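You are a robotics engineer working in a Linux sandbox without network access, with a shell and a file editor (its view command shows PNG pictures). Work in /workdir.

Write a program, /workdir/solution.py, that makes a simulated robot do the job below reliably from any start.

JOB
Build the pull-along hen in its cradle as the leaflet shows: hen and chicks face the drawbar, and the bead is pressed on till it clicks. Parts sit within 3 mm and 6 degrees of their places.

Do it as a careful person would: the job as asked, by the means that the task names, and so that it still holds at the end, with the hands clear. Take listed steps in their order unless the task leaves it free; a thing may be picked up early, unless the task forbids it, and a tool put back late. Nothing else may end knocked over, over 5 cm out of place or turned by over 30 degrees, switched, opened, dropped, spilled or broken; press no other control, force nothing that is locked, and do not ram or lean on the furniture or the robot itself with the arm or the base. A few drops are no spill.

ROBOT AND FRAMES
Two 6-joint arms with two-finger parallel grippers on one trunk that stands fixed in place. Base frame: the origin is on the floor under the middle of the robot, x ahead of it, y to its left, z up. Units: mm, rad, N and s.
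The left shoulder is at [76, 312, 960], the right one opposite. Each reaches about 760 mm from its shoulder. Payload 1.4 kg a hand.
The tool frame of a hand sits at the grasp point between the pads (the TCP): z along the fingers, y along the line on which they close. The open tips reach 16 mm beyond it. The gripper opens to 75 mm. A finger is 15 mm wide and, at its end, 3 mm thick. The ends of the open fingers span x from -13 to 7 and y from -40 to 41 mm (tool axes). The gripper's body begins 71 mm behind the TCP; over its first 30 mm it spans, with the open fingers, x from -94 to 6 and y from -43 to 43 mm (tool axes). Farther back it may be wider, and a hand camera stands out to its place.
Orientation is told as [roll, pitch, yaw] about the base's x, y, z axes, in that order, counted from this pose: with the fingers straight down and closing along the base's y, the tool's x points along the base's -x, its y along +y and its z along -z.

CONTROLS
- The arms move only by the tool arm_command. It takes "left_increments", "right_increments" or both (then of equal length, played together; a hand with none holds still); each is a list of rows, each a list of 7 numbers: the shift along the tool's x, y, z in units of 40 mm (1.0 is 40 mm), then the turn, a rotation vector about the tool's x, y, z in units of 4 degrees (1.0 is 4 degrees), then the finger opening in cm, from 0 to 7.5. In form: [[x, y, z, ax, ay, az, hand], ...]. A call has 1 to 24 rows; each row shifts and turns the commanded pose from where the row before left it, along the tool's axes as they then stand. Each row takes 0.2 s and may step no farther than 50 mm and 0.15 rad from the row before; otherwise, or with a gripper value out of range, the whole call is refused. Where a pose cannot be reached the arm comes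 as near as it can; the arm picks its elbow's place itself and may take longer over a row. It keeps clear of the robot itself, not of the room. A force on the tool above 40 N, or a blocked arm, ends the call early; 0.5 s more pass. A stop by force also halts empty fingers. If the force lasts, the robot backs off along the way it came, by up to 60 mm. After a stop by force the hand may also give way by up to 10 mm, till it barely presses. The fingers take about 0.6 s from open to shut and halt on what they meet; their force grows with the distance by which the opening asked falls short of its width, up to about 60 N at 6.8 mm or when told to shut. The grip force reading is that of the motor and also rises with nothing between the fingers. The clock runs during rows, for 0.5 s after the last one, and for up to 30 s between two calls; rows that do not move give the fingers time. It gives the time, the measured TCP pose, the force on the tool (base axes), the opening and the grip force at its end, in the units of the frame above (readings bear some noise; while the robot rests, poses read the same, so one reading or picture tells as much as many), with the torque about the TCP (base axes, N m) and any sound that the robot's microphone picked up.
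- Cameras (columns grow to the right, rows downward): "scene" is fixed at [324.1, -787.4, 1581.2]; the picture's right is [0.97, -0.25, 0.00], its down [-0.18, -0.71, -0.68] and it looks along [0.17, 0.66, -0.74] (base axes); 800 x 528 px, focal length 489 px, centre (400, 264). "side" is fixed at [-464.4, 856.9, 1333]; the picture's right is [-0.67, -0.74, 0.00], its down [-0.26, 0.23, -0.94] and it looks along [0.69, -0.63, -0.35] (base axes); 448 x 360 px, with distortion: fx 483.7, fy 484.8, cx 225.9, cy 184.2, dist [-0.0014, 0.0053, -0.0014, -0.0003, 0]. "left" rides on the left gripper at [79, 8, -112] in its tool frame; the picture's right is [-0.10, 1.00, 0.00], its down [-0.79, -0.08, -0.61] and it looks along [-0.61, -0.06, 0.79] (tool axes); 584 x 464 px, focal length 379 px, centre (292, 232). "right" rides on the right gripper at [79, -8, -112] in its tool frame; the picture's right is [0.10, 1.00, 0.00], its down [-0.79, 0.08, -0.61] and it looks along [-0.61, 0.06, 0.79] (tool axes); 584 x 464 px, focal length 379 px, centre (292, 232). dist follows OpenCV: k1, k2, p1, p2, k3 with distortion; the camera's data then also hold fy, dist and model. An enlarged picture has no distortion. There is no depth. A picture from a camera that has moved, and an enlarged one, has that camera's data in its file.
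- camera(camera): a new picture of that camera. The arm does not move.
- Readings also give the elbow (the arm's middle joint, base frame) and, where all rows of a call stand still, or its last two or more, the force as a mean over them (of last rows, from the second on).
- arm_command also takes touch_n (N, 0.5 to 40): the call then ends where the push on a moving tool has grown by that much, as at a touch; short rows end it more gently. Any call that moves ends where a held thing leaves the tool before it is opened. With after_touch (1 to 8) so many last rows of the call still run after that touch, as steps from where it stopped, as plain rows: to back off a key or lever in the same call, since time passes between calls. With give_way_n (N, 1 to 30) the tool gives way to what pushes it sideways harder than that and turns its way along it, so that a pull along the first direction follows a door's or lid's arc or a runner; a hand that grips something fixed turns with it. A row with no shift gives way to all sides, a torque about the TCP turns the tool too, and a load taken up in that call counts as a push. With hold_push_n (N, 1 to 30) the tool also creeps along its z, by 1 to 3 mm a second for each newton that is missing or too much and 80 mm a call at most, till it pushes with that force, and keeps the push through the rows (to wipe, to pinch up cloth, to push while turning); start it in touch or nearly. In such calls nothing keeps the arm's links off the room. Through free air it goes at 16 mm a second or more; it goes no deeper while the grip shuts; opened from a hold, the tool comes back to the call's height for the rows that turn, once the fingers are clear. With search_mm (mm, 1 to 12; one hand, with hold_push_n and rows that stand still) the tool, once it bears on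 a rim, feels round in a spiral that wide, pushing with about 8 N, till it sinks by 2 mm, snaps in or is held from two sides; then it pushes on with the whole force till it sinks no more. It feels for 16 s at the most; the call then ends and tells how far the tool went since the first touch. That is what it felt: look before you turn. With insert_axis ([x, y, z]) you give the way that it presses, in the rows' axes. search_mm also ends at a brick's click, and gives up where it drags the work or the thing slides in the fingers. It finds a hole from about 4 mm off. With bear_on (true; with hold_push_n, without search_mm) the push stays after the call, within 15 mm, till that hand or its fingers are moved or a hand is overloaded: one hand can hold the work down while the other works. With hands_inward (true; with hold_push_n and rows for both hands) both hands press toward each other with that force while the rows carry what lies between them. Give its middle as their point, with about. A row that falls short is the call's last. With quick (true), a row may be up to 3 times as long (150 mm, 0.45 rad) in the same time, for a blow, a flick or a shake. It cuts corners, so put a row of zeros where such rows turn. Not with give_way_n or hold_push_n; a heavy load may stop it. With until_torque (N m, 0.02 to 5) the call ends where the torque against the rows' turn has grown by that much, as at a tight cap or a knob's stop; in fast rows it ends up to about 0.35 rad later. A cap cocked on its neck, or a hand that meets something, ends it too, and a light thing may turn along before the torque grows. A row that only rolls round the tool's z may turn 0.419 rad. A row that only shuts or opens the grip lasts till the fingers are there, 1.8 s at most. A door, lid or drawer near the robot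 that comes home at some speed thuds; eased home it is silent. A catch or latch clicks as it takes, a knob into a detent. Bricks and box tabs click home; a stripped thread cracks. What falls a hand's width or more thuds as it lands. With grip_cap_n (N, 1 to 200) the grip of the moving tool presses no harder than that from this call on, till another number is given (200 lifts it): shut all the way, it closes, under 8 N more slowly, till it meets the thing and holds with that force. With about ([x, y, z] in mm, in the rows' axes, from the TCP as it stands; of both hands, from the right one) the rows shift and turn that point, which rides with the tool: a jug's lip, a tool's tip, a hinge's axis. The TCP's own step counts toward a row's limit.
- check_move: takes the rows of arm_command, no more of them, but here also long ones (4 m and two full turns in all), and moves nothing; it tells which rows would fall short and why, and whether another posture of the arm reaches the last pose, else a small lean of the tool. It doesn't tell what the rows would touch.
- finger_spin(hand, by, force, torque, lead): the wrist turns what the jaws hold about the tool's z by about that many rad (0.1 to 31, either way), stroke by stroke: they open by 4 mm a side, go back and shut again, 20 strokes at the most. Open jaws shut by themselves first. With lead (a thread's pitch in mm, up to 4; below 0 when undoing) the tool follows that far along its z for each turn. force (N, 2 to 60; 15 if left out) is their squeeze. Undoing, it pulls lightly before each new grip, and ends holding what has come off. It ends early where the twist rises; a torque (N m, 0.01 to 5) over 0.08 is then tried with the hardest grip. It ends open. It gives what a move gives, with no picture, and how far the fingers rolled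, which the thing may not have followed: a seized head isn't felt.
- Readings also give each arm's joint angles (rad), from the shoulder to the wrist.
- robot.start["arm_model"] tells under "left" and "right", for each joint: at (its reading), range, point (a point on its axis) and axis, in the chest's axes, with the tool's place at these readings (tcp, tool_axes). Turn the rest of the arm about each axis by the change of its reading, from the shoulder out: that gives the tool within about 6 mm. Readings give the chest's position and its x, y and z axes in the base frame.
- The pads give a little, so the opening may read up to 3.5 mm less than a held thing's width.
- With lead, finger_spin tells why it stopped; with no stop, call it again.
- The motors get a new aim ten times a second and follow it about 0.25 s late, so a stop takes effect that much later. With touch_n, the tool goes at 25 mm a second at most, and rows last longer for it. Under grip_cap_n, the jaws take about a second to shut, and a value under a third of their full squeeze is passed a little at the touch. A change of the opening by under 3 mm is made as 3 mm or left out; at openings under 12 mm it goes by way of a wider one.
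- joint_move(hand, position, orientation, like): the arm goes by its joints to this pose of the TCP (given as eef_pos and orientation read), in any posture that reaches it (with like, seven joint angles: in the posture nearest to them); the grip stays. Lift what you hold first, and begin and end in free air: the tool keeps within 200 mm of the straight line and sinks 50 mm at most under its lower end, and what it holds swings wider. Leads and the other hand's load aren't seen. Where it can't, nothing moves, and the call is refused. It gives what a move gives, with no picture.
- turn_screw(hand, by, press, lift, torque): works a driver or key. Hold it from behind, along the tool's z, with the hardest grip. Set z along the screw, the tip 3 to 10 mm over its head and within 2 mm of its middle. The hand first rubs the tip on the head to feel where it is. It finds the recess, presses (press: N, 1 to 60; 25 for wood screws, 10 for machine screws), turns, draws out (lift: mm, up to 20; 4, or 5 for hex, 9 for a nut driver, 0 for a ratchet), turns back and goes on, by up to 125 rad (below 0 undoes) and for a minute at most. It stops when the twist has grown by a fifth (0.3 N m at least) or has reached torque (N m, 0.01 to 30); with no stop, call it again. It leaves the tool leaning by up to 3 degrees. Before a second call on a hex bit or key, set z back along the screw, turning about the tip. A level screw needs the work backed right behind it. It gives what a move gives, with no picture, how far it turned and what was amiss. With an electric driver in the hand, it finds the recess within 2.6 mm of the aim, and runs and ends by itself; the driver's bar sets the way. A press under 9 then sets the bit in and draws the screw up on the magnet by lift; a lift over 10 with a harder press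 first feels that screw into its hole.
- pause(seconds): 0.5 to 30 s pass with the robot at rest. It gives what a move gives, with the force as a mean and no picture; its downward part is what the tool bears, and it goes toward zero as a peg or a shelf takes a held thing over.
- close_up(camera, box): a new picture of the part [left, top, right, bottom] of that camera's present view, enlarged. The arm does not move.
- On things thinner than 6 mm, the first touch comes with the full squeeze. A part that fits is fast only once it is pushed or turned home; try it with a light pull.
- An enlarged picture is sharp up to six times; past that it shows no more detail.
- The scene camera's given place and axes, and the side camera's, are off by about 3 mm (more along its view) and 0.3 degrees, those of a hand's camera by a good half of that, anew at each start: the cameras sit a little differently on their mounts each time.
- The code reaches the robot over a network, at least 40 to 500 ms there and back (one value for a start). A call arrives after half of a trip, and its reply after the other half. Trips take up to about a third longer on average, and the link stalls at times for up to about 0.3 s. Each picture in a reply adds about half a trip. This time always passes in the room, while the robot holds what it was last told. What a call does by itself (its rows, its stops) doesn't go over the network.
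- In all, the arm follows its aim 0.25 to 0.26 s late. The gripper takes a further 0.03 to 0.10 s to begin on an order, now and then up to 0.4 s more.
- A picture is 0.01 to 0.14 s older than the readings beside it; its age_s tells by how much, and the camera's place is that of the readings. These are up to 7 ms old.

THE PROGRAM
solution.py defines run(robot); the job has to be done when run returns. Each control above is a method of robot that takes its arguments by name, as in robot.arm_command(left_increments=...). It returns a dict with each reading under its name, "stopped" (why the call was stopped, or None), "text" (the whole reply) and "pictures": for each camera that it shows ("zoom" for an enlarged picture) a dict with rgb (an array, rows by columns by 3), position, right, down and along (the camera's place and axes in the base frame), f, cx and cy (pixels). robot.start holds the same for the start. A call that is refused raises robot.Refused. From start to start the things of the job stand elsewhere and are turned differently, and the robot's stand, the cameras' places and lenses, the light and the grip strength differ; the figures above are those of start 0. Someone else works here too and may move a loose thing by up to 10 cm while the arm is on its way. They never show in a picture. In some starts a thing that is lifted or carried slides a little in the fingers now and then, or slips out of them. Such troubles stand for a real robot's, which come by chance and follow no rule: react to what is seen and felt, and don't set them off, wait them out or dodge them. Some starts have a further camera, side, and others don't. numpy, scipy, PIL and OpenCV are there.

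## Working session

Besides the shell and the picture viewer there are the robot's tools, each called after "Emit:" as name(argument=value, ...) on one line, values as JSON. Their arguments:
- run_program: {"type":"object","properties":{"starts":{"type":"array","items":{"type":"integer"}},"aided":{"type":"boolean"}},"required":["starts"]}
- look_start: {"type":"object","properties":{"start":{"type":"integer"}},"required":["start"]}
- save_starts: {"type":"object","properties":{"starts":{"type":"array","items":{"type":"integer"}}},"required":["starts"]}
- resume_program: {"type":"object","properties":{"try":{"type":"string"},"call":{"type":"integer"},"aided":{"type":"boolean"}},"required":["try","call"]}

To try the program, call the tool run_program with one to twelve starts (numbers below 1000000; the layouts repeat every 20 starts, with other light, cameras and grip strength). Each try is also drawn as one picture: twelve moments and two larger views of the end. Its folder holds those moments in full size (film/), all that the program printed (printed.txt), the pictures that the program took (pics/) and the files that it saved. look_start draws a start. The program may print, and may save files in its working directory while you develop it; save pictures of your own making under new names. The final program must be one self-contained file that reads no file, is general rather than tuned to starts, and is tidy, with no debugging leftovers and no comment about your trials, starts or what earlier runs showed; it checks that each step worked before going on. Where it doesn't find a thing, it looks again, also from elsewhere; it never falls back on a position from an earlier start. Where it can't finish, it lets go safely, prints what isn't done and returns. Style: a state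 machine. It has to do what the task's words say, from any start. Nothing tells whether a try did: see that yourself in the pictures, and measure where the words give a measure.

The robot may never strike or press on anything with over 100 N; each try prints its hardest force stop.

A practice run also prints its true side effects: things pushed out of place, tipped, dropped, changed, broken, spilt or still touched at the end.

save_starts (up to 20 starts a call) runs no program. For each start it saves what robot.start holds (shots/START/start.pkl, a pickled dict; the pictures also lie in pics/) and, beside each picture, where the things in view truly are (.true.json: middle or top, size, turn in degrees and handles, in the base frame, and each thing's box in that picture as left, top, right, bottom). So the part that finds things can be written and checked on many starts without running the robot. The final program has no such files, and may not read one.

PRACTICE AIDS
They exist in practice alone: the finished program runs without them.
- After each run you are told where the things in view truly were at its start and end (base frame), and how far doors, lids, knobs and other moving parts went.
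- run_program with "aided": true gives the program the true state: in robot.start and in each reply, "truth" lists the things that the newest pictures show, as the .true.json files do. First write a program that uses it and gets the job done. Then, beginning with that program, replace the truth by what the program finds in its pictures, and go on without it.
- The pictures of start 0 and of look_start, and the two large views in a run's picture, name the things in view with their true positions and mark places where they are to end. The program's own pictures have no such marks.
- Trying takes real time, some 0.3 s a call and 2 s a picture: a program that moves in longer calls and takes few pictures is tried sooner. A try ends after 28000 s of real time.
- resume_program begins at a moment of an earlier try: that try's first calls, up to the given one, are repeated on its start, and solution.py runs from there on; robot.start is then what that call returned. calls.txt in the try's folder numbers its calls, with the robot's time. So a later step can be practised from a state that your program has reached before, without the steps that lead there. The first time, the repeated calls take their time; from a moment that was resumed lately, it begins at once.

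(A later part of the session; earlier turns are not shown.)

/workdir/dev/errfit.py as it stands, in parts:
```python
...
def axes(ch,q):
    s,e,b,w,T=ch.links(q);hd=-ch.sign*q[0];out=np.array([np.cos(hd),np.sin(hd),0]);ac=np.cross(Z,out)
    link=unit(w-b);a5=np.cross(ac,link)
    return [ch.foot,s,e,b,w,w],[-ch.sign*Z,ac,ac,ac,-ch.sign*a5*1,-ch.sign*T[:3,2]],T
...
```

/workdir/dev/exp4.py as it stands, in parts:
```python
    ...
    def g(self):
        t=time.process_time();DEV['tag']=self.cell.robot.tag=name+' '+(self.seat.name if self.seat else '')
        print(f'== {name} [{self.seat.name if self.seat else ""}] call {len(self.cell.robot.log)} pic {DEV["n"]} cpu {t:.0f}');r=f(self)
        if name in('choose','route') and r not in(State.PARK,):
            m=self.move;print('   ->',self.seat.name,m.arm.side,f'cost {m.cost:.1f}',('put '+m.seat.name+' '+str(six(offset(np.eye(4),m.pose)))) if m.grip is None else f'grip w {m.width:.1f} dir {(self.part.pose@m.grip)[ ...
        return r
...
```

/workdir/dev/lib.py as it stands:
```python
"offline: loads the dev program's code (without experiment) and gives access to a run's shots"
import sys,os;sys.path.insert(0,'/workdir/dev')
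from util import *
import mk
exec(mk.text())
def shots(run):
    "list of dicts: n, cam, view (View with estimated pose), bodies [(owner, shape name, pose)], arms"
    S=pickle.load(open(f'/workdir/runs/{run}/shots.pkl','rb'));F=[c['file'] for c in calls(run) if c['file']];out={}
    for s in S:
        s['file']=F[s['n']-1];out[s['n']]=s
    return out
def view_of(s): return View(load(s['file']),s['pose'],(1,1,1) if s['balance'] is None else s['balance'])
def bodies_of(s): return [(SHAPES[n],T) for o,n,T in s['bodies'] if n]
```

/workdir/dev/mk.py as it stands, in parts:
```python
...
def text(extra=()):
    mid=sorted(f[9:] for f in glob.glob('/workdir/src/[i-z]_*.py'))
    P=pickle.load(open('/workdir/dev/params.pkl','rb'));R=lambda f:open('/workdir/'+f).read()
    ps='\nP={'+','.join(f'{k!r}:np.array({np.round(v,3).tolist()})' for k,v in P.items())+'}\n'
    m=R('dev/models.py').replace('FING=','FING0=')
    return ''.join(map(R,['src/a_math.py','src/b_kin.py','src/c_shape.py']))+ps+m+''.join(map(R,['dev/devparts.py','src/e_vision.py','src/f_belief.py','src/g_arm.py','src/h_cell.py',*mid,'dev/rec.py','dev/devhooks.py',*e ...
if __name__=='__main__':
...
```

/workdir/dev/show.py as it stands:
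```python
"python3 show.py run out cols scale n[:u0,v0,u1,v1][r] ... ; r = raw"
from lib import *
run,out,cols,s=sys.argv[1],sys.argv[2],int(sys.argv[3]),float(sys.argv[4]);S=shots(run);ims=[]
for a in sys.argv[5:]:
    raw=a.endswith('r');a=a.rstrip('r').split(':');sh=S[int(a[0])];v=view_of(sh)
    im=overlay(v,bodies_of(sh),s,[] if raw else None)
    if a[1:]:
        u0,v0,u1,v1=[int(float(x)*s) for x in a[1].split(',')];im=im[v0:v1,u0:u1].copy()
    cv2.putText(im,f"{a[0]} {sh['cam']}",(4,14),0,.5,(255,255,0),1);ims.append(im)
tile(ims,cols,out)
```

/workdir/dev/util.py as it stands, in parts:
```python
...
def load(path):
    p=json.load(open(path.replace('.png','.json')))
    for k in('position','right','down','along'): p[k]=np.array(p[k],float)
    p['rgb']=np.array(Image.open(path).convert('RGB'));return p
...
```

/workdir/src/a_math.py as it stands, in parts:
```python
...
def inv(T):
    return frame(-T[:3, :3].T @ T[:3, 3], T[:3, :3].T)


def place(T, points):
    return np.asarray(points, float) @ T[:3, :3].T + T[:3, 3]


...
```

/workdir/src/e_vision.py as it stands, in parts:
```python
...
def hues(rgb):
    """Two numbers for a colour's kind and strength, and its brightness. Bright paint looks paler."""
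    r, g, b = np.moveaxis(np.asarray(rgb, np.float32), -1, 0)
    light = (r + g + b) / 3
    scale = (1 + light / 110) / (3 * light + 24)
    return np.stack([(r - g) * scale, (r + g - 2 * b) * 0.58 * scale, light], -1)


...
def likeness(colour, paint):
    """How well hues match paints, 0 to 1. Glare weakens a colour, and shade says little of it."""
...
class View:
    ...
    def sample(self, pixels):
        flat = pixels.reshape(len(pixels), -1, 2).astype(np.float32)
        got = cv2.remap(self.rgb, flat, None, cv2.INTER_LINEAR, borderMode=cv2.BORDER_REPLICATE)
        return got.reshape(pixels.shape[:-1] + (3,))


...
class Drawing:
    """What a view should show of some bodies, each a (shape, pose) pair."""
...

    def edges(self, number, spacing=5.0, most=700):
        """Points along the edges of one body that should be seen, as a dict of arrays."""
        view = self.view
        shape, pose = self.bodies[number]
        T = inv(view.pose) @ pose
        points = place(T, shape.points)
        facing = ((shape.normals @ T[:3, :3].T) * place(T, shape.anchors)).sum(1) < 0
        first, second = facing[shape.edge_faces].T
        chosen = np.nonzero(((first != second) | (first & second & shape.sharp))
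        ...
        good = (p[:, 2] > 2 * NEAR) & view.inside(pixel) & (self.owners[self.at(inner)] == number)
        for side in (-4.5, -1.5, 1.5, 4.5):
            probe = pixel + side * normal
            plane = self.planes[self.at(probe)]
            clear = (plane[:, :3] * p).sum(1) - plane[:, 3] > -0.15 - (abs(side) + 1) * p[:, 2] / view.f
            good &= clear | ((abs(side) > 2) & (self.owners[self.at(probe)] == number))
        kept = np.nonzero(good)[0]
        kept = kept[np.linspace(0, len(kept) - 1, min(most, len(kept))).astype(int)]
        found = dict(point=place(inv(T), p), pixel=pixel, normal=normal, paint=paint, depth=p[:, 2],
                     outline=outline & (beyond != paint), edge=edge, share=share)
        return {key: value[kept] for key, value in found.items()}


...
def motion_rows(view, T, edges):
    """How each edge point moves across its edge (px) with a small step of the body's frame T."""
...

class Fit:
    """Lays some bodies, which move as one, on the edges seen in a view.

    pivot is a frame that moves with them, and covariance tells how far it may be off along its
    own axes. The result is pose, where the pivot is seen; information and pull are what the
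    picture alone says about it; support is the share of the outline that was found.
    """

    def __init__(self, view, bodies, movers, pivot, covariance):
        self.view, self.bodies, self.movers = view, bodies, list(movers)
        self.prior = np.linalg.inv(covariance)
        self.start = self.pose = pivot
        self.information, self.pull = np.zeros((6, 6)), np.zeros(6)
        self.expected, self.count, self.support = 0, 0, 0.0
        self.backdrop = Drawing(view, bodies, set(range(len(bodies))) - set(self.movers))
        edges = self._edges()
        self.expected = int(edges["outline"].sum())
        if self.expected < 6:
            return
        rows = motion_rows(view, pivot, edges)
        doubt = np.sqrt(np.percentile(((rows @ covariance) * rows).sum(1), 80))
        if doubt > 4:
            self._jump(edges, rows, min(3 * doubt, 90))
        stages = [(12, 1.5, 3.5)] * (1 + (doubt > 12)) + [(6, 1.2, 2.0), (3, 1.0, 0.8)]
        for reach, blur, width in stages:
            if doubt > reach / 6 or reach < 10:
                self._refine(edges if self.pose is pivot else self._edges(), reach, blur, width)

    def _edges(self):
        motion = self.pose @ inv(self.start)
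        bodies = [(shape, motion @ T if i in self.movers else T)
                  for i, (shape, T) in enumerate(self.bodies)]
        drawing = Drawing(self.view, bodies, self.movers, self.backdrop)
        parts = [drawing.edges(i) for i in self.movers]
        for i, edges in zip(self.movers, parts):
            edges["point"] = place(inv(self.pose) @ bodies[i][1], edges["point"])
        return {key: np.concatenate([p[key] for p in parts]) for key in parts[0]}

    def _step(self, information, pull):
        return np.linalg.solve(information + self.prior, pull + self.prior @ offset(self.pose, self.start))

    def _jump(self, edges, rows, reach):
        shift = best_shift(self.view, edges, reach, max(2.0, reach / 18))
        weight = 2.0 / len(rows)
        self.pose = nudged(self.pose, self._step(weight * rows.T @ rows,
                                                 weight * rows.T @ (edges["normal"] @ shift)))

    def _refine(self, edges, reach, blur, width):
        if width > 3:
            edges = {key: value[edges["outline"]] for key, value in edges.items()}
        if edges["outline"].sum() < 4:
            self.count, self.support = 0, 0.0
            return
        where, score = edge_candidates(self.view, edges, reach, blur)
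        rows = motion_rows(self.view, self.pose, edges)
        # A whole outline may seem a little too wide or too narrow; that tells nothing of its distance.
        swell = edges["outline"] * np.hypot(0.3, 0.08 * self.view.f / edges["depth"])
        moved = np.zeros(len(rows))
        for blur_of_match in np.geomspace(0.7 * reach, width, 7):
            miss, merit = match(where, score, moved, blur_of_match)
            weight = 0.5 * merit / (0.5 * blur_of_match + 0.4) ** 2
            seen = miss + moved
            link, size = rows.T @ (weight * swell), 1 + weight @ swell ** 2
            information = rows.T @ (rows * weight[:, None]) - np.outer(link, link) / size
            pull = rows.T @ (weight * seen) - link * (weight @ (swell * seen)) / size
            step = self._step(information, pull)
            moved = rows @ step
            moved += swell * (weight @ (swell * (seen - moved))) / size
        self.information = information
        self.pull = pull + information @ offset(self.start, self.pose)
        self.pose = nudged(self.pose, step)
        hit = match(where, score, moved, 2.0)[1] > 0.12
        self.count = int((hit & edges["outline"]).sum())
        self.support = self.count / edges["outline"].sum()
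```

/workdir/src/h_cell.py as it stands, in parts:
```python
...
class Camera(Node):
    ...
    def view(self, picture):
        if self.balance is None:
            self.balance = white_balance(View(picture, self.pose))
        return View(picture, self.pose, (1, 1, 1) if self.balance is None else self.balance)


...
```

View /workdir/start0/pics/000_scene.png

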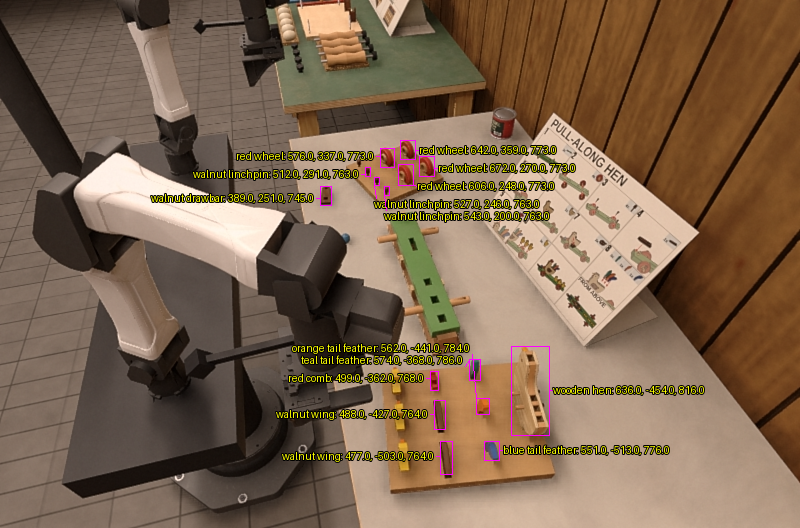

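```bash
cd /workdir && dev/l 017 200 | tail -25; cat dev/rec.py; python3 -c "
import pickle,numpy as np
np.set_printoptions(precision=2,suppress=True,linewidth=200)
P=pickle.load(open('dev/params.pkl','rb'))
for k,v in P.items(): print(k,np.round(v,2).tolist() if v.size<14 else v.shape)
print(P['finger'])"
```

```text
 ERR [-0.1 0.5 0.6 0.2 -0.6 0.1] chassis [0.7 -0.4 0 -0.3 0.2 -0.1]
CHECKPOINT 128 hen done
##### blue feather
Traceback (most recent call last):
 File "solution.py", line 2029, in run
 try: body(robot)
 ~~~~^^^^^^^
 File "solution.py", line 2147, in body
 ramp(job,'blue feather',(3,6,'s',10,15,20,25))
 ~~~~^^^^^^^^^^^^^^^^^^^^^^^^^^^^^^^^^^^^^^^^^^
 File "solution.py", line 2128, in ramp
 print('#####',name);f=job.fitting=bring(job,name);a=f.arm;cell=job.cell;a.heard=''
 ~~~~~^^^^^^^^^^
 File "solution.py", line 2119, in bring
 while st is not State.FIT: st=getattr(job,st.name.lower())()
 ~~~~~~~~~~~~~~~~~~~~~~~~~~~~^^
 File "solution.py", line 2096, in g
 print(f'== {name} [{self.seat.name if self.seat else ""}] call {len(self.cell.robot.log)} pic {DEV["n"]} cpu {t:.0f}');r=f(self)
 ~^^^^^^
 File "solution.py", line 1894, in fetch
 sight()
 ~~~~~^^
 File "solution.py", line 1887, in sight
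 raise Setback(f"the {part.kind} is not where it was")
<run_path>.Setback: the blue is not where it was


class Recorder:
    """dev only: logs all calls"""
    def __init__(self, robot):
        self.robot = robot; self.start = robot.start; self.Refused = robot.Refused; self.log = []; self.npic = 0; self.tag = ''
        self.log.append(('start', {}, self.strip(robot.start), '', 0))
    def strip(self, r):
        o = {k: v for k, v in r.items() if k != 'pictures'}
        o['pictures'] = {c: {k: v for k, v in p.items() if k != 'rgb'} for c, p in r.get('pictures', {}).items()}
        return o
    def __getattr__(self, name):
        def call(**kw):
            import time; t0 = time.time(); r = getattr(self.robot, name)(**kw); r['wall'] = time.time() - t0; r['clock'] = time.time()
            if r.get('pictures'): self.npic += 1
            self.log.append((name, kw, self.strip(r), self.tag, self.npic))
            return r
        return call
    def save(self):
        import pickle
        pickle.dump(self.log, open('calls.pkl', 'wb'))
ch [28.96, 174.84, -174.9, 21.91, 1.01]
slot_hen [65.86, 13.29, 42.6, 0.85]
slot_chick [-49.96, -98.98, -147.98, 14.57, 18.46, 0.87]
axle [108.0, -107.96, -10.91, 8.01, 72.88, 1.88, 63.5, 3.3]
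post [154.83, 9.95, 9.66, 4.02, 19.94, 1.03]
cradle [31.28, 194.47, -57.22, -48.38, 19.35, 186.8, 161.74, -14.37, 24.0, -62.0, 8.0, 38.0, -10.0]
wheel [28.0, 6.96, 1.99, 14.07, 12.02, 0.3, 8.52, 1.25]
pin [6.49, 19.19, 34.23, 2.02, 3.01, 0.96, 0.99]
bar [[13.95, -15.77], [11.95, 42.09], [10.38, 48.12], [6.03, 52.55], [-0.01, 54.12]]
barh [8.86, 0.3, 10.86, 0.3, 42.26, 4.05, 0.3]
bead (7, 2)
teal (13, 2)
orange (13, 2)
blue (13, 2)
comb (13, 2)
chick (16, 2)
chickx [7.01, 1.02, 10.39, 37.16, 1.45]
wing (10, 2)
wingx [5.0, 1.0, 13.0, 4.3, 0.5]
hen (21, 2)
henx [10.38, 5.3, 0.92, 17.99, -8.05, 46.55, 3.5, 25.01, 1.25, 45.09, 105.01, 2.99]
sock [37.99, -3.35, -20.78, -38.79, 10.8]
beak [[58.97, 112.53], [72.68, 105.32], [59.84, 99.72], [3.99, 0.0]]
wattle [[59.64, 98.65], [63.34, 97.5], [66.54, 89.6], [61.94, 84.44], [56.25, 88.14], [2.99, 0.0]]
tray1 [-105.31, 94.82, -141.96, 48.07, 16.8]
tray2 [-244.36, 26.05, -111.5, 98.44, 21.87]
lay2 (10, 2)
layw [-0.53, 1.55, 0.0]
finger (10, 5)
ten_feather [11.01, 14.0, 1.5, 2.0]
ten_comb [11.37, 10.94, 1.41, 1.92]
ten_chick [17.22, 15.63, 1.46, 1.8]
ten_hen [41.5, 16.0, 1.5, 2.0, 6.2]
cbeak [[18.12, 38.23], [24.88, 34.86], [17.97, 32.4], [3.05, 0.0]]
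flat [4.88, 0.67]
[[ 16.   -3.9   6.7   0.    2.8]
 [ 11.   -8.6   6.7   0.    3.6]
 [  6.  -13.1   6.7   0.    4.6]
 [ -5.  -23.2   6.7   0.5   6.3]
 [-15.  -32.1   6.7   1.1   9.1]
 [-25.  -41.    6.7   1.8  13.5]
 [-35.  -51.6   6.7   2.4  17.6]
 [-45.  -68.    6.7   2.9  21.8]
 [-50.  -86.7   6.7   3.3  23.8]
 [-58.  -94.    6.7   3.7  27. ]]
```

```bash
cd /workdir && cat dev/bench.py dev/worst.py; cat dev/util.py | head -60
```

```text
"vision benchmark on saved shots: support when present, repeatability, support when absent"
from lib import *
import multiprocessing as mp
SETS=[('017_start3',range(1,42,2)),('016_start3',range(1,12,3)),('011_start2',list(range(1,100,4))+list(range(210,300,2))),('011_start0',range(1,100,5))]+[(r,range(1,999,int(s))) for r,s in(a.split(':') for a in sys.argv[1:])]
def one(arg):
    run,n=arg;S=shots(run)
    if n not in S: return []
    s=S[n];v=view_of(s);B=bodies_of(s);names=[k for o,k,T in s['bodies'] if k];out=[];rng=np.random.default_rng(n)
    if s['balance'] is not None and abs(np.mean(s['balance'])-1)<.02 and 'TABLE_GREY' in globals():
        g=white_balance(View(load(s['file'].replace(s['file'].split('/')[-1],f"000_{s['cam']}.png")) if os.path.exists(s['file'].replace(s['file'].split('/')[-1],f"000_{s['cam']}.png")) else load(f"/workdir/shots/{run[-1]}/pics/000_{s['cam']}.png")))
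        if g is not None: v.rgb*=g.mean()
    cand=[i for i,k in enumerate(names) if k not in('cradle','palm','fingerB','tray1','tray2','fingerA')]
    cand=[i for i in cand if v.inside(v.project(place(B[i][1],B[i][0].middle))[None],40)[0] or names[i]=='chassis']
    cand=sorted(cand,key=lambda i:np.linalg.norm(v.project(place(B[i][1],B[i][0].middle))-v.centre))[:3]
    for i in cand:
        def fit(T,sd): b=list(B);b[i]=(B[i][0],T);return Fit(v,b,[i],T,np.diag(sd**2))
        sd=spread(1.5,2 if names[i]!='chassis' else .3);f=fit(B[i][1],sd)
        if f.expected<15: continue
        f=fit(f.pose,sd/2);e=f._edges();rows=motion_rows(v,f.pose,e);errs=[]
        for k in range(3):
            g=fit(nudged(f.pose,sd*rng.normal(size=6)),sd);d=rows@offset(f.pose,g.pose)*e['depth']/v.f;errs.append(np.sqrt(np.mean(d**2)) if len(d) else 0)
        a=rng.uniform(0,6.3);g=fit(shifted(f.pose,v.pose[:3,:3]@[np.cos(a),np.sin(a),0]*(2.2*B[i][0].radius if B[i][0].radius<40 else 45)),spread(3,6))
        out.append((run,n,names[i],f.support,max(errs),g.support if g.expected>=15 else np.nan))
    return out
if __name__=='__main__':
    t=time.time();R=sum(mp.Pool(2).map(one,[(r,n) for r,ns in SETS for n in ns],4),[]);pickle.dump(R,open('/tmp/bench.pkl','wb'))
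    for k in sorted({r[2] for r in R}):
        a=np.array([r[3:] for r in R if r[2]==k]);print(f'{k:8} n {len(a):3} support p10/50 {np.percentile(a[:,0],[10,50])} <.65: {np.mean(a[:,0]<.65):.2f} | worst-of-3 err p50/90 {np.percentile(a[:,1],[50,90])} | absent p50/90/max',np.nanpercentile(a[:,2],[50,90,100]))
    print('time',time.time()-t)
from lib import *
R=pickle.load(open('/tmp/bench.pkl','rb'));key=sys.argv[1];kinds=sys.argv[2].split(',');ims=[];per=int(sys.argv[3])
for kind in kinds:
  L=sorted([r for r in R if r[2]==kind],key=lambda r:r[3] if key=='s' else -r[4])
  for run,n,k,sup,err,_ in L[:2*per:2]:
    s=shots(run)[n];v=view_of(s);B=bodies_of(s);names=[k for o,k,T in s['bodies'] if k];g=white_balance(View(load(f"/workdir/shots/{run[-1]}/pics/000_{s['cam']}.png")))
    if abs(np.mean(s['balance'])-1)<.02: v.rgb*=g.mean()
    best=None
    for i in[i for i,x in enumerate(names) if x==kind]:
        sd=spread(1.5,2 if kind!='chassis' else .3);f=Fit(v,B,[i],B[i][1],np.diag(sd**2))
        if f.expected<15: continue
        b=list(B);b[i]=(B[i][0],f.pose);f=Fit(v,b,[i],f.pose,np.diag(sd**2/4))
        if best is None or abs(f.support-sup)<abs(best.support-sup): best=f
    f=best;e=f._edges()
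    if not len(e['pixel']): continue
    w,sc=edge_candidates(v,e,3,1.);hit=match(w,sc,np.zeros(len(w)),2.)[1]>.12
    lo,hi=e['pixel'].min(0),e['pixel'].max(0);c=(lo+hi)/2;z=330/max((hi-lo).max()+30,60);M=np.array([[z,0,180-z*c[0]],[0,z,180-z*c[1]]])
    im=cv2.warpAffine((255*(np.clip(v.rgb,0,255)/255)**.75).astype(np.uint8),M,(360,360),flags=cv2.INTER_CUBIC)
    for p,h,o in zip(e['pixel'],hit,e['outline']): cv2.circle(im,tuple(np.round((M@[*p,1])*16).astype(int)),20 if o else 12,((0,255,0) if h else(255,0,255)) if o else((0,255,255) if h else (255,255,0)),-1,cv2.LINE_AA,4)
    cv2.putText(im,f'{run[:3]}{run[-1]} {n} s{f.support:.2f} e{err:.1f}',(3,13),0,.45,(255,255,255),1);ims.append(im)
tile(ims,5,'/tmp/a.png')
import json,glob,pickle,numpy as np,cv2
from PIL import Image
np.set_printoptions(precision=2,suppress=True,linewidth=200)
NAMES=['ch0','ch1','ch2','ch3','hen','bar','fa','fb','wa','wb','ca','cb','wh','pin']
def load(path):
    p=json.load(open(path.replace('.png','.json')))
    for k in('position','right','down','along'): p[k]=np.array(p[k],float)
    p['rgb']=np.array(Image.open(path).convert('RGB'));return p
def zoom(st,n): return load(sorted(glob.glob(f'/workdir/runs/006_start{st}/pics/*_zoom.png'))[NAMES.index(n)])
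def proj(p,P):
    q=np.asarray(P,float)-p['position'];z=q@p['along']
    return np.stack([p['cx']+p['f']*(q@p['right'])/z,p['cy']+p['f']*(q@p['down'])/z],-1)
def back(p,uv,O,n):
    uv=np.atleast_2d(uv);d=np.outer((uv[:,0]-p['cx'])/p['f'],p['right'])+np.outer((uv[:,1]-p['cy'])/p['f'],p['down'])+p['along']
    t=((np.asarray(O)-p['position'])@n)/(d@n);return p['position']+d*t[:,None]
def rect(p,O,a,b,ar,br,s=6,grid=10,gamma=.8):
    A=np.arange(ar[0],ar[1],1/s);B=np.arange(br[1],br[0],-1/s)
    P=np.asarray(O)+A[None,:,None]*np.asarray(a)+B[:,None,None]*np.asarray(b)
    uv=(proj(p,P)-.5).astype(np.float32)
    im=cv2.remap(p['rgb'],uv[...,0],uv[...,1],cv2.INTER_CUBIC)
    im=(255*(im/255.)**gamma).astype(np.uint8);o=im.copy()
    for x in range(int(np.ceil(ar[0]/grid))*grid,int(ar[1])+1,grid):
        u=int(round((x-ar[0])*s));cv2.line(o,(u,0),(u,im.shape[0]),(0,255,255),1)
    for y in range(int(np.ceil(br[0]/grid))*grid,int(br[1])+1,grid):
        v=int(round((br[1]-y)*s));cv2.line(o,(0,v),(im.shape[1],v),(0,255,255),1)
    im=cv2.addWeighted(im,.72,o,.28,0)
    for x in range(int(np.ceil(ar[0]/grid))*grid,int(ar[1])+1,grid): cv2.putText(im,str(x),(int((x-ar[0])*s)+2,12),0,.38,(255,255,0),1)
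    for y in range(int(np.ceil(br[0]/grid))*grid,int(br[1])+1,grid): cv2.putText(im,str(y),(2,int((br[1]-y)*s)-2),0,.38,(255,255,0),1)
    return im
def tile(ims,cols,out):
    w=max(i.shape[1] for i in ims);h=max(i.shape[0] for i in ims)
    W=np.zeros((h*((len(ims)+cols-1)//cols),w*cols,3),np.uint8)
    for k,i in enumerate(ims): W[(k//cols)*h:(k//cols)*h+i.shape[0],(k%cols)*w:(k%cols)*w+i.shape[1]]=i
    Image.fromarray(W).save(out)
def truth(st):
    d={}
    for x in json.load(open(f'/workdir/shots/{st%20}/pics/000_scene.true.json'))['things']: d.setdefault(x['name'],[]).append(x)
    return d
def Rz(a):
    a=np.radians(a);return np.array([[np.cos(a),-np.sin(a),0],[np.sin(a),np.cos(a),0],[0,0,1]])
import sys;sys.path.insert(0,'/workdir/src')
def calls(run):
    "list of (name, kw, reply, tag, picture-with-rgb or None)"
    log=pickle.load(open(f'/workdir/runs/{run}/calls.pkl','rb'));files=[f for f in sorted(glob.glob(f'/workdir/runs/{run}/pics/*.png'),key=lambda f:int(f.split('/')[-1].split('_')[0])) if not f.split('/')[-1].startswith('000')]
    out=[];k=len(files)-sum(l[0] in('camera','close_up') for l in log);last=None
    for name,kw,r,tag,n in log:
        if 'left_eef_pos' in r: last=r
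        f=None
        if name in('camera','close_up'): f=files[k];k+=1
        out.append(dict(name=name,kw=kw,r=r,state=last,tag=tag,file=f))
    return out
```

```bash
cd /workdir && python3 - <<'E'
import re
s=open('src/e_vision.py').read()
s=s.replace('''    def edges(self, number, spacing=5.0, most=700):''','''    def cover(self, numbers, most=500):
        """The share of some bodies' visible surface that has their colour in the picture."""
        v, u = np.nonzero(np.isin(self.owners, numbers)[self.face[::2, ::2]])
        if not len(v):
            return 0.0
        v, u = (2 * index[np.linspace(0, len(index) - 1, most).astype(int)] for index in (v, u))
        return np.mean(likeness(hues(self.view.rgb[v, u]), self.paints[self.face[v, u]]) > 0.15)

    def edges(self, number, spacing=5.0, most=700):''')
s=s.replace("self.expected, self.count, self.support = 0, 0, 0.0","self.expected, self.count, self.support, self.cover = 0, 0, 0.0, 0.0")
s=s.replace('''        drawing = Drawing(self.view, bodies, self.movers, self.backdrop)
        parts = [drawing.edges(i) for i in self.movers]''','''        self.drawing = Drawing(self.view, bodies, self.movers, self.backdrop)
        parts = [self.drawing.edges(i) for i in self.movers]''')
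s=s.replace('''                self._refine(edges if self.pose is pivot else self._edges(), reach, blur, width)
''','''                self._refine(edges if self.pose is pivot else self._edges(), reach, blur, width)
        self.cover = self.drawing.cover(self.movers)
''')
open('src/e_vision.py','w').write(s)
s=open('dev/bench.py').read()
s=s.replace("g.support if g.expected>=15 else np.nan))","g.support if g.expected>=15 else np.nan,f.cover,g.cover if g.expected>=15 else np.nan))")
s=s.replace("""print(f'{k:8} n {len(a):3} support p10/50 {np.percentile(a[:,0],[10,50])} <.65: {np.mean(a[:,0]<.65):.2f} | worst-of-3 err p50/90 {np.percentile(a[:,1],[50,90])} | absent p50/90/max',np.nanpercentile(a[:,2],[50,90,100]))""",
"""print(f'{k:8} n {len(a):3} sup p5/15/50 {np.percentile(a[:,0],[5,15,50])} cov {np.percentile(a[:,3],[5,15,50])} | err p50/90 {np.percentile(a[:,1],[50,90])} | absent p90/max sup',np.nanpercentile(a[:,2],[90,100]),'cov',np.nanpercentile(a[:,4],[90,100]))""")
open('dev/bench.py','w').write(s)
s=open('dev/worst.py').read().replace("for run,n,k,sup,err,_ in","for run,n,k,sup,err,*_ in");open('dev/worst.py','w').write(s)
E
cd dev && python3 bench.py 2>&1 | grep -v Warn | tail -16; dev/l 017 2>/dev/null | tail -1; grep -A30 '##### blue' ../runs/017_start3/log.txt | grep '#[0-9]' | cut -c1-150
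```

```text
  return _nanquantile_unchecked(
bar      n  31 sup p5/15/50 [0.69 0.89 0.97] cov [0.69 0.97 0.99] | err p50/90 [0.18 0.39] | absent p90/max sup [0.26 0.35] cov [0.6  0.96]
bead     n  17 sup p5/15/50 [0.23 0.25 0.46] cov [0.74 0.77 0.86] | err p50/90 [0.9 2.9] | absent p90/max sup [0. 0.] cov [0.   0.05]
blue     n  15 sup p5/15/50 [0.6  0.7  0.76] cov [0.77 0.81 0.91] | err p50/90 [0.61 0.88] | absent p90/max sup [0. 0.] cov [0. 0.]
chassis  n  67 sup p5/15/50 [0.63 0.74 0.95] cov [0.74 0.92 0.97] | err p50/90 [0.1  0.84] | absent p90/max sup [0.75 1.  ] cov [0.9 1. ]
chick    n   1 sup p5/15/50 [0.9 0.9 0.9] cov [0.97 0.97 0.97] | err p50/90 [0.15 0.15] | absent p90/max sup [0. 0.] cov [0.04 0.04]
hen      n   8 sup p5/15/50 [0.78 0.86 0.9 ] cov [0.97 0.98 0.98] | err p50/90 [0.12 0.45] | absent p90/max sup [0.27 0.27] cov [0.94 0.95]
orange   n   6 sup p5/15/50 [0.99 1.   1.  ] cov [0.96 0.97 0.99] | err p50/90 [0.15 0.3 ] | absent p90/max sup [0. 0.] cov [0.01 0.01]
pin      n  20 sup p5/15/50 [0.43 0.52 0.93] cov [0.63 0.84 0.98] | err p50/90 [0.21 0.53] | absent p90/max sup [0.31 0.35] cov [0.8  0.82]
teal     n   1 sup p5/15/50 [0.65 0.65 0.65] cov [0.61 0.61 0.61] | err p50/90 [0.97 0.97] | absent p90/max sup [nan nan] cov [nan nan]
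wheel    n  40 sup p5/15/50 [0.35 0.63 0.92] cov [0.66 0.85 0.93] | err p50/90 [0.14 1.34] | absent p90/max sup [0.07 0.25] cov [0.19 0.38]
wing     n   9 sup p5/15/50 [0.54 0.84 0.94] cov [0.98 0.99 1.  ] | err p50/90 [0.36 1.45] | absent p90/max sup [0.48 0.5 ] cov [1. 1.]
time 28.953697681427002
    #40 right tray2 exp 351 cnt 317 sup 0.94 d [ 1.18  1.07 -1.94 -0.29  0.05 -0.06] sd [0.25 0.14 0.18] 
    #40 right blue exp 43 cnt 33 sup 0.92 d [ 0.2  -0.38  0.22  2.64  0.73  0.59] sd [0.66 0.38 0.5 ] 
    #41 right tray2 exp 621 cnt 591 sup 0.96 d [ 0.89 -2.86  0.84  0.08  0.06 -0.15] sd [0.13 0.09 0.13] 
    #41 right blue exp 45 cnt 28 sup 0.61 d [ 0.1   0.01 -0.1   0.33  0.29  0.18] sd [0.64 0.34 0.46] 
    #41 right blue exp 45 cnt 29 sup 0.64 d [0.3  0.28 0.44 1.35 0.95 0.99] sd [1.97 0.73 0.78] wide
```

```bash
cd /workdir && grep -E '#[0-9]+ (left left|right right)' runs/013_start3/log.txt | cut -c1-140 | head; python3 - <<'E'
s=open('src/e_vision.py').read()
old=s[s.index('class Fit:'):]
new='''class Fit:
    """Lays some bodies, which move as one, on the edges seen in a view.

    pivot is a frame that moves with them, and covariance tells how far it may be off along its
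    own axes. The last touch goes by the leading bodies alone, if enough of them shows.
    The result is pose, where the pivot is seen; information and pull are what the picture alone
    says about it; support is the share of the outline that was found, and sureness also counts
    a patch of the right colour that stands out from its surroundings.
    """

    def __init__(self, view, bodies, movers, pivot, covariance, leaders=None):
        self.view, self.bodies, self.movers = view, bodies, list(movers)
        self.prior = np.linalg.inv(covariance)
        self.start = self.pose = pivot
        self.information, self.pull = np.zeros((6, 6)), np.zeros(6)
        self.count, self.support, self.sureness = 0, 0.0, 0.0
        self.backdrop = Drawing(view, bodies, set(range(len(bodies))) - set(self.movers))
        edges = self._edges()
        self.expected = int(edges["outline"].sum())
        if self.expected < 6:
            return
        rows = motion_rows(view, pivot, edges)
        doubt = np.sqrt(np.percentile(((rows @ covariance) * rows).sum(1), 80))
        if doubt > 4:
            self._jump(edges, rows, min(3 * doubt, 90))
        for reach, blur, width in [(12, 1.5, 3.5)] * (int(doubt > 2) + int(doubt > 12)) + [(6, 1.2, 2.0)]:
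            self._refine(edges if self.pose is pivot else self._edges(), reach, blur, width)
        edges = self._edges()
        leading = np.isin(edges["body"], leaders or self.movers)
        if (leading & edges["outline"]).sum() > 50:
            edges = picked(edges, leading)
        self._refine(edges, 3, 1.0, 0.8)
        if self.count:
            rim = picked(edges, edges["outline"])
            around = view.sample((rim["pixel"] + 6 * rim["normal"])[:, None])[:, 0]
            cover = self.drawing.cover(self.movers)
            stands_out = cover - np.mean(likeness(hues(around), rim["paint"]) > 0.15)
            self.sureness = max(self.support * min(1, cover / 0.6), min(stands_out, 3 * self.support))

    def _edges(self):
        motion = self.pose @ inv(self.start)
        bodies = [(shape, motion @ T if i in self.movers else T)
                  for i, (shape, T) in enumerate(self.bodies)]
        self.drawing = Drawing(self.view, bodies, self.movers, self.backdrop)
        parts = [self.drawing.edges(i) for i in self.movers]
        for i, edges in zip(self.movers, parts):
            edges["point"] = place(inv(self.pose) @ bodies[i][1], edges["point"])
            edges["body"] = np.full(len(edges["point"]), i)
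        return {key: np.concatenate([p[key] for p in parts]) for key in parts[0]}

'''+old[old.index('    def _step('):].replace('''edges = {key: value[edges["outline"]] for key, value in edges.items()}''','''edges = picked(edges, edges["outline"])''')
s=s.replace(old,new)
s=s.replace('''        found = dict(point=place(inv(T), p), pixel=pixel, normal=normal, paint=paint, depth=p[:, 2],
                     outline=outline & (beyond != paint), edge=edge, share=share)
        return {key: value[kept] for key, value in found.items()}
''','''        return picked(dict(point=place(inv(T), p), pixel=pixel, normal=normal, paint=paint, depth=p[:, 2],
                           outline=outline & (beyond != paint), edge=edge, share=share), kept)


def picked(edges, which):
    return {key: value[which] for key, value in edges.items()}
''')
open('src/e_vision.py','w').write(s)
s=open('dev/bench.py').read().replace('f.cover,g.cover if','f.sureness,g.sureness if').replace(' cov ',' sure ').replace("'cov'","'sure'");open('dev/bench.py','w').write(s)
import pickle,numpy as np
P=pickle.load(open('dev/params.pkl','rb'));print(P['bead'].round(1).tolist())
P['bead']=np.array([(7.57,0),(10.14,4.04),(11.18,9.62),(10.55,15.44),(6.89,20.84)]);P['axle'][6]=61.2
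pickle.dump(P,open('dev/params.pkl','wb'))
E
cd dev && python3 bench.py 2>&1 | grep -v -i -E 'Warn|return' | tail -16; python3 worst.py s bead 5 2>&1 | tail -3
```

```text
    #1 left left exp 195 cnt 105 sup 0.53 d [ 0.06 -0.85 -1.09  0.08 -0.14 -0.05] sd [0.22 0.13 0.14] 
    #2 left left exp 198 cnt 102 sup 0.52 d [-0.63  0.58 -1.48 -0.26  0.01  0.23] sd [0.24 0.13 0.14] 
    #3 left left exp 196 cnt 101 sup 0.52 d [-0.39  0.66 -1.24  0.05 -0.12  0.32] sd [0.2  0.12 0.15] 
    #4 right right exp 192 cnt 24 sup 0.12 d [-0.03  0.08  0.43  0.17 -0.01 -0.14] sd [0.3  0.19 0.22] 
    #5 right right exp 193 cnt 84 sup 0.43 d [ 0.9  -0.05 -0.77  0.06  0.08 -0.1 ] sd [0.26 0.16 0.19] 
    #6 right right exp 197 cnt 15 sup 0.07 d [-1.17  0.32 -2.09 -0.07 -0.07  0.04] sd [0.38 0.25 0.22] 
[[6.0, 0.0], [9.5, 3.0], [11.0, 7.5], [11.5, 12.0], [11.0, 16.5], [9.5, 21.0], [6.0, 24.0]]
bar      n  31 sup p5/15/50 [0.69 0.89 0.98] sure [0.63 0.89 0.98] | err p50/90 [0.21 0.39] | absent p90/max sup [0.23 0.35] sure [0.2  0.35]
bead     n  17 sup p5/15/50 [0.47 0.51 0.72] sure [0.84 0.86 0.93] | err p50/90 [0.66 2.46] | absent p90/max sup [0. 0.] sure [0. 0.]
blue     n  15 sup p5/15/50 [0.6  0.7  0.76] sure [0.77 0.81 0.91] | err p50/90 [0.61 0.88] | absent p90/max sup [0. 0.] sure [0. 0.]
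chassis  n  67 sup p5/15/50 [0.63 0.72 0.95] sure [0.53 0.78 0.95] | err p50/90 [0.1  0.84] | absent p90/max sup [0.75 1.  ] sure [0.86 1.  ]
chick    n   1 sup p5/15/50 [0.9 0.9 0.9] sure [0.94 0.94 0.94] | err p50/90 [0.15 0.15] | absent p90/max sup [0. 0.] sure [0. 0.]
hen      n   8 sup p5/15/50 [0.78 0.86 0.9 ] sure [0.78 0.86 0.9 ] | err p50/90 [0.12 0.45] | absent p90/max sup [0.27 0.27] sure [0.29 0.32]
orange   n   6 sup p5/15/50 [0.99 1.   1.  ] sure [0.99 1.   1.  ] | err p50/90 [0.15 0.3 ] | absent p90/max sup [0. 0.] sure [0. 0.]
pin      n  20 sup p5/15/50 [0.43 0.52 0.93] sure [0.34 0.52 0.93] | err p50/90 [0.21 0.53] | absent p90/max sup [0.31 0.35] sure [0.3  0.35]
teal     n   1 sup p5/15/50 [0.65 0.65 0.65] sure [0.65 0.65 0.65] | err p50/90 [0.97 0.97] | absent p90/max sup [nan nan] sure [nan nan]
wheel    n  40 sup p5/15/50 [0.35 0.63 0.92] sure [0.29 0.75 0.93] | err p50/90 [0.14 1.34] | absent p90/max sup [0.07 0.25] sure [0.06 0.16]
wing     n   9 sup p5/15/50 [0.54 0.84 0.94] sure [0.54 0.84 0.94] | err p50/90 [0.36 1.45] | absent p90/max sup [0.48 0.5 ] sure [0.47 0.5 ]
time 32.54606509208679
```

View /tmp/a.png

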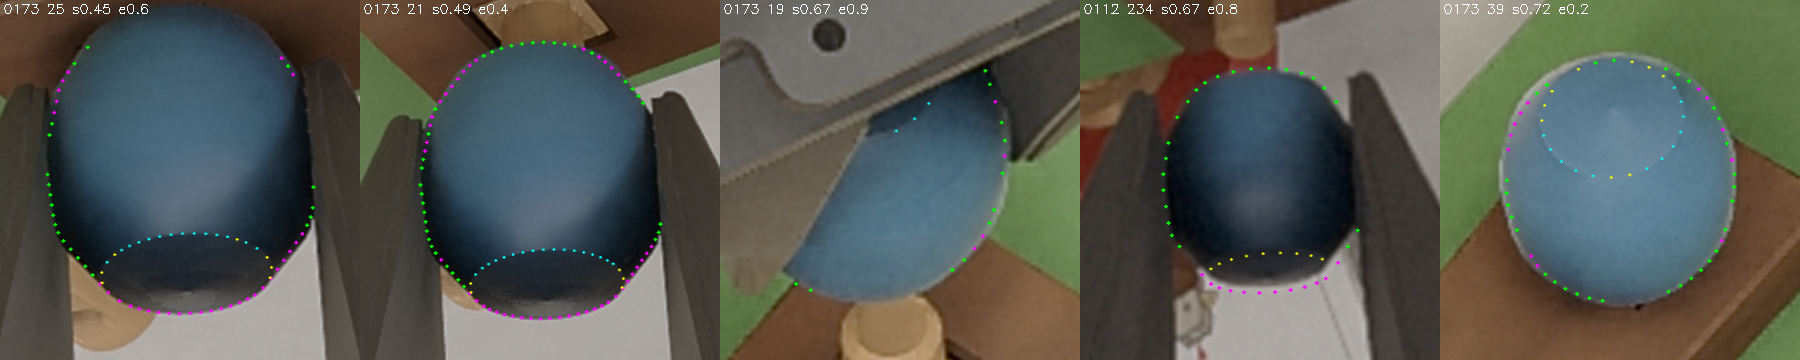

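```bash
cd /workdir/dev && python3 show.py 013_start3 /tmp/a.png 2 1.5 1:0,180,584,464 4:0,180,584,464
```

```text
(no output)
```

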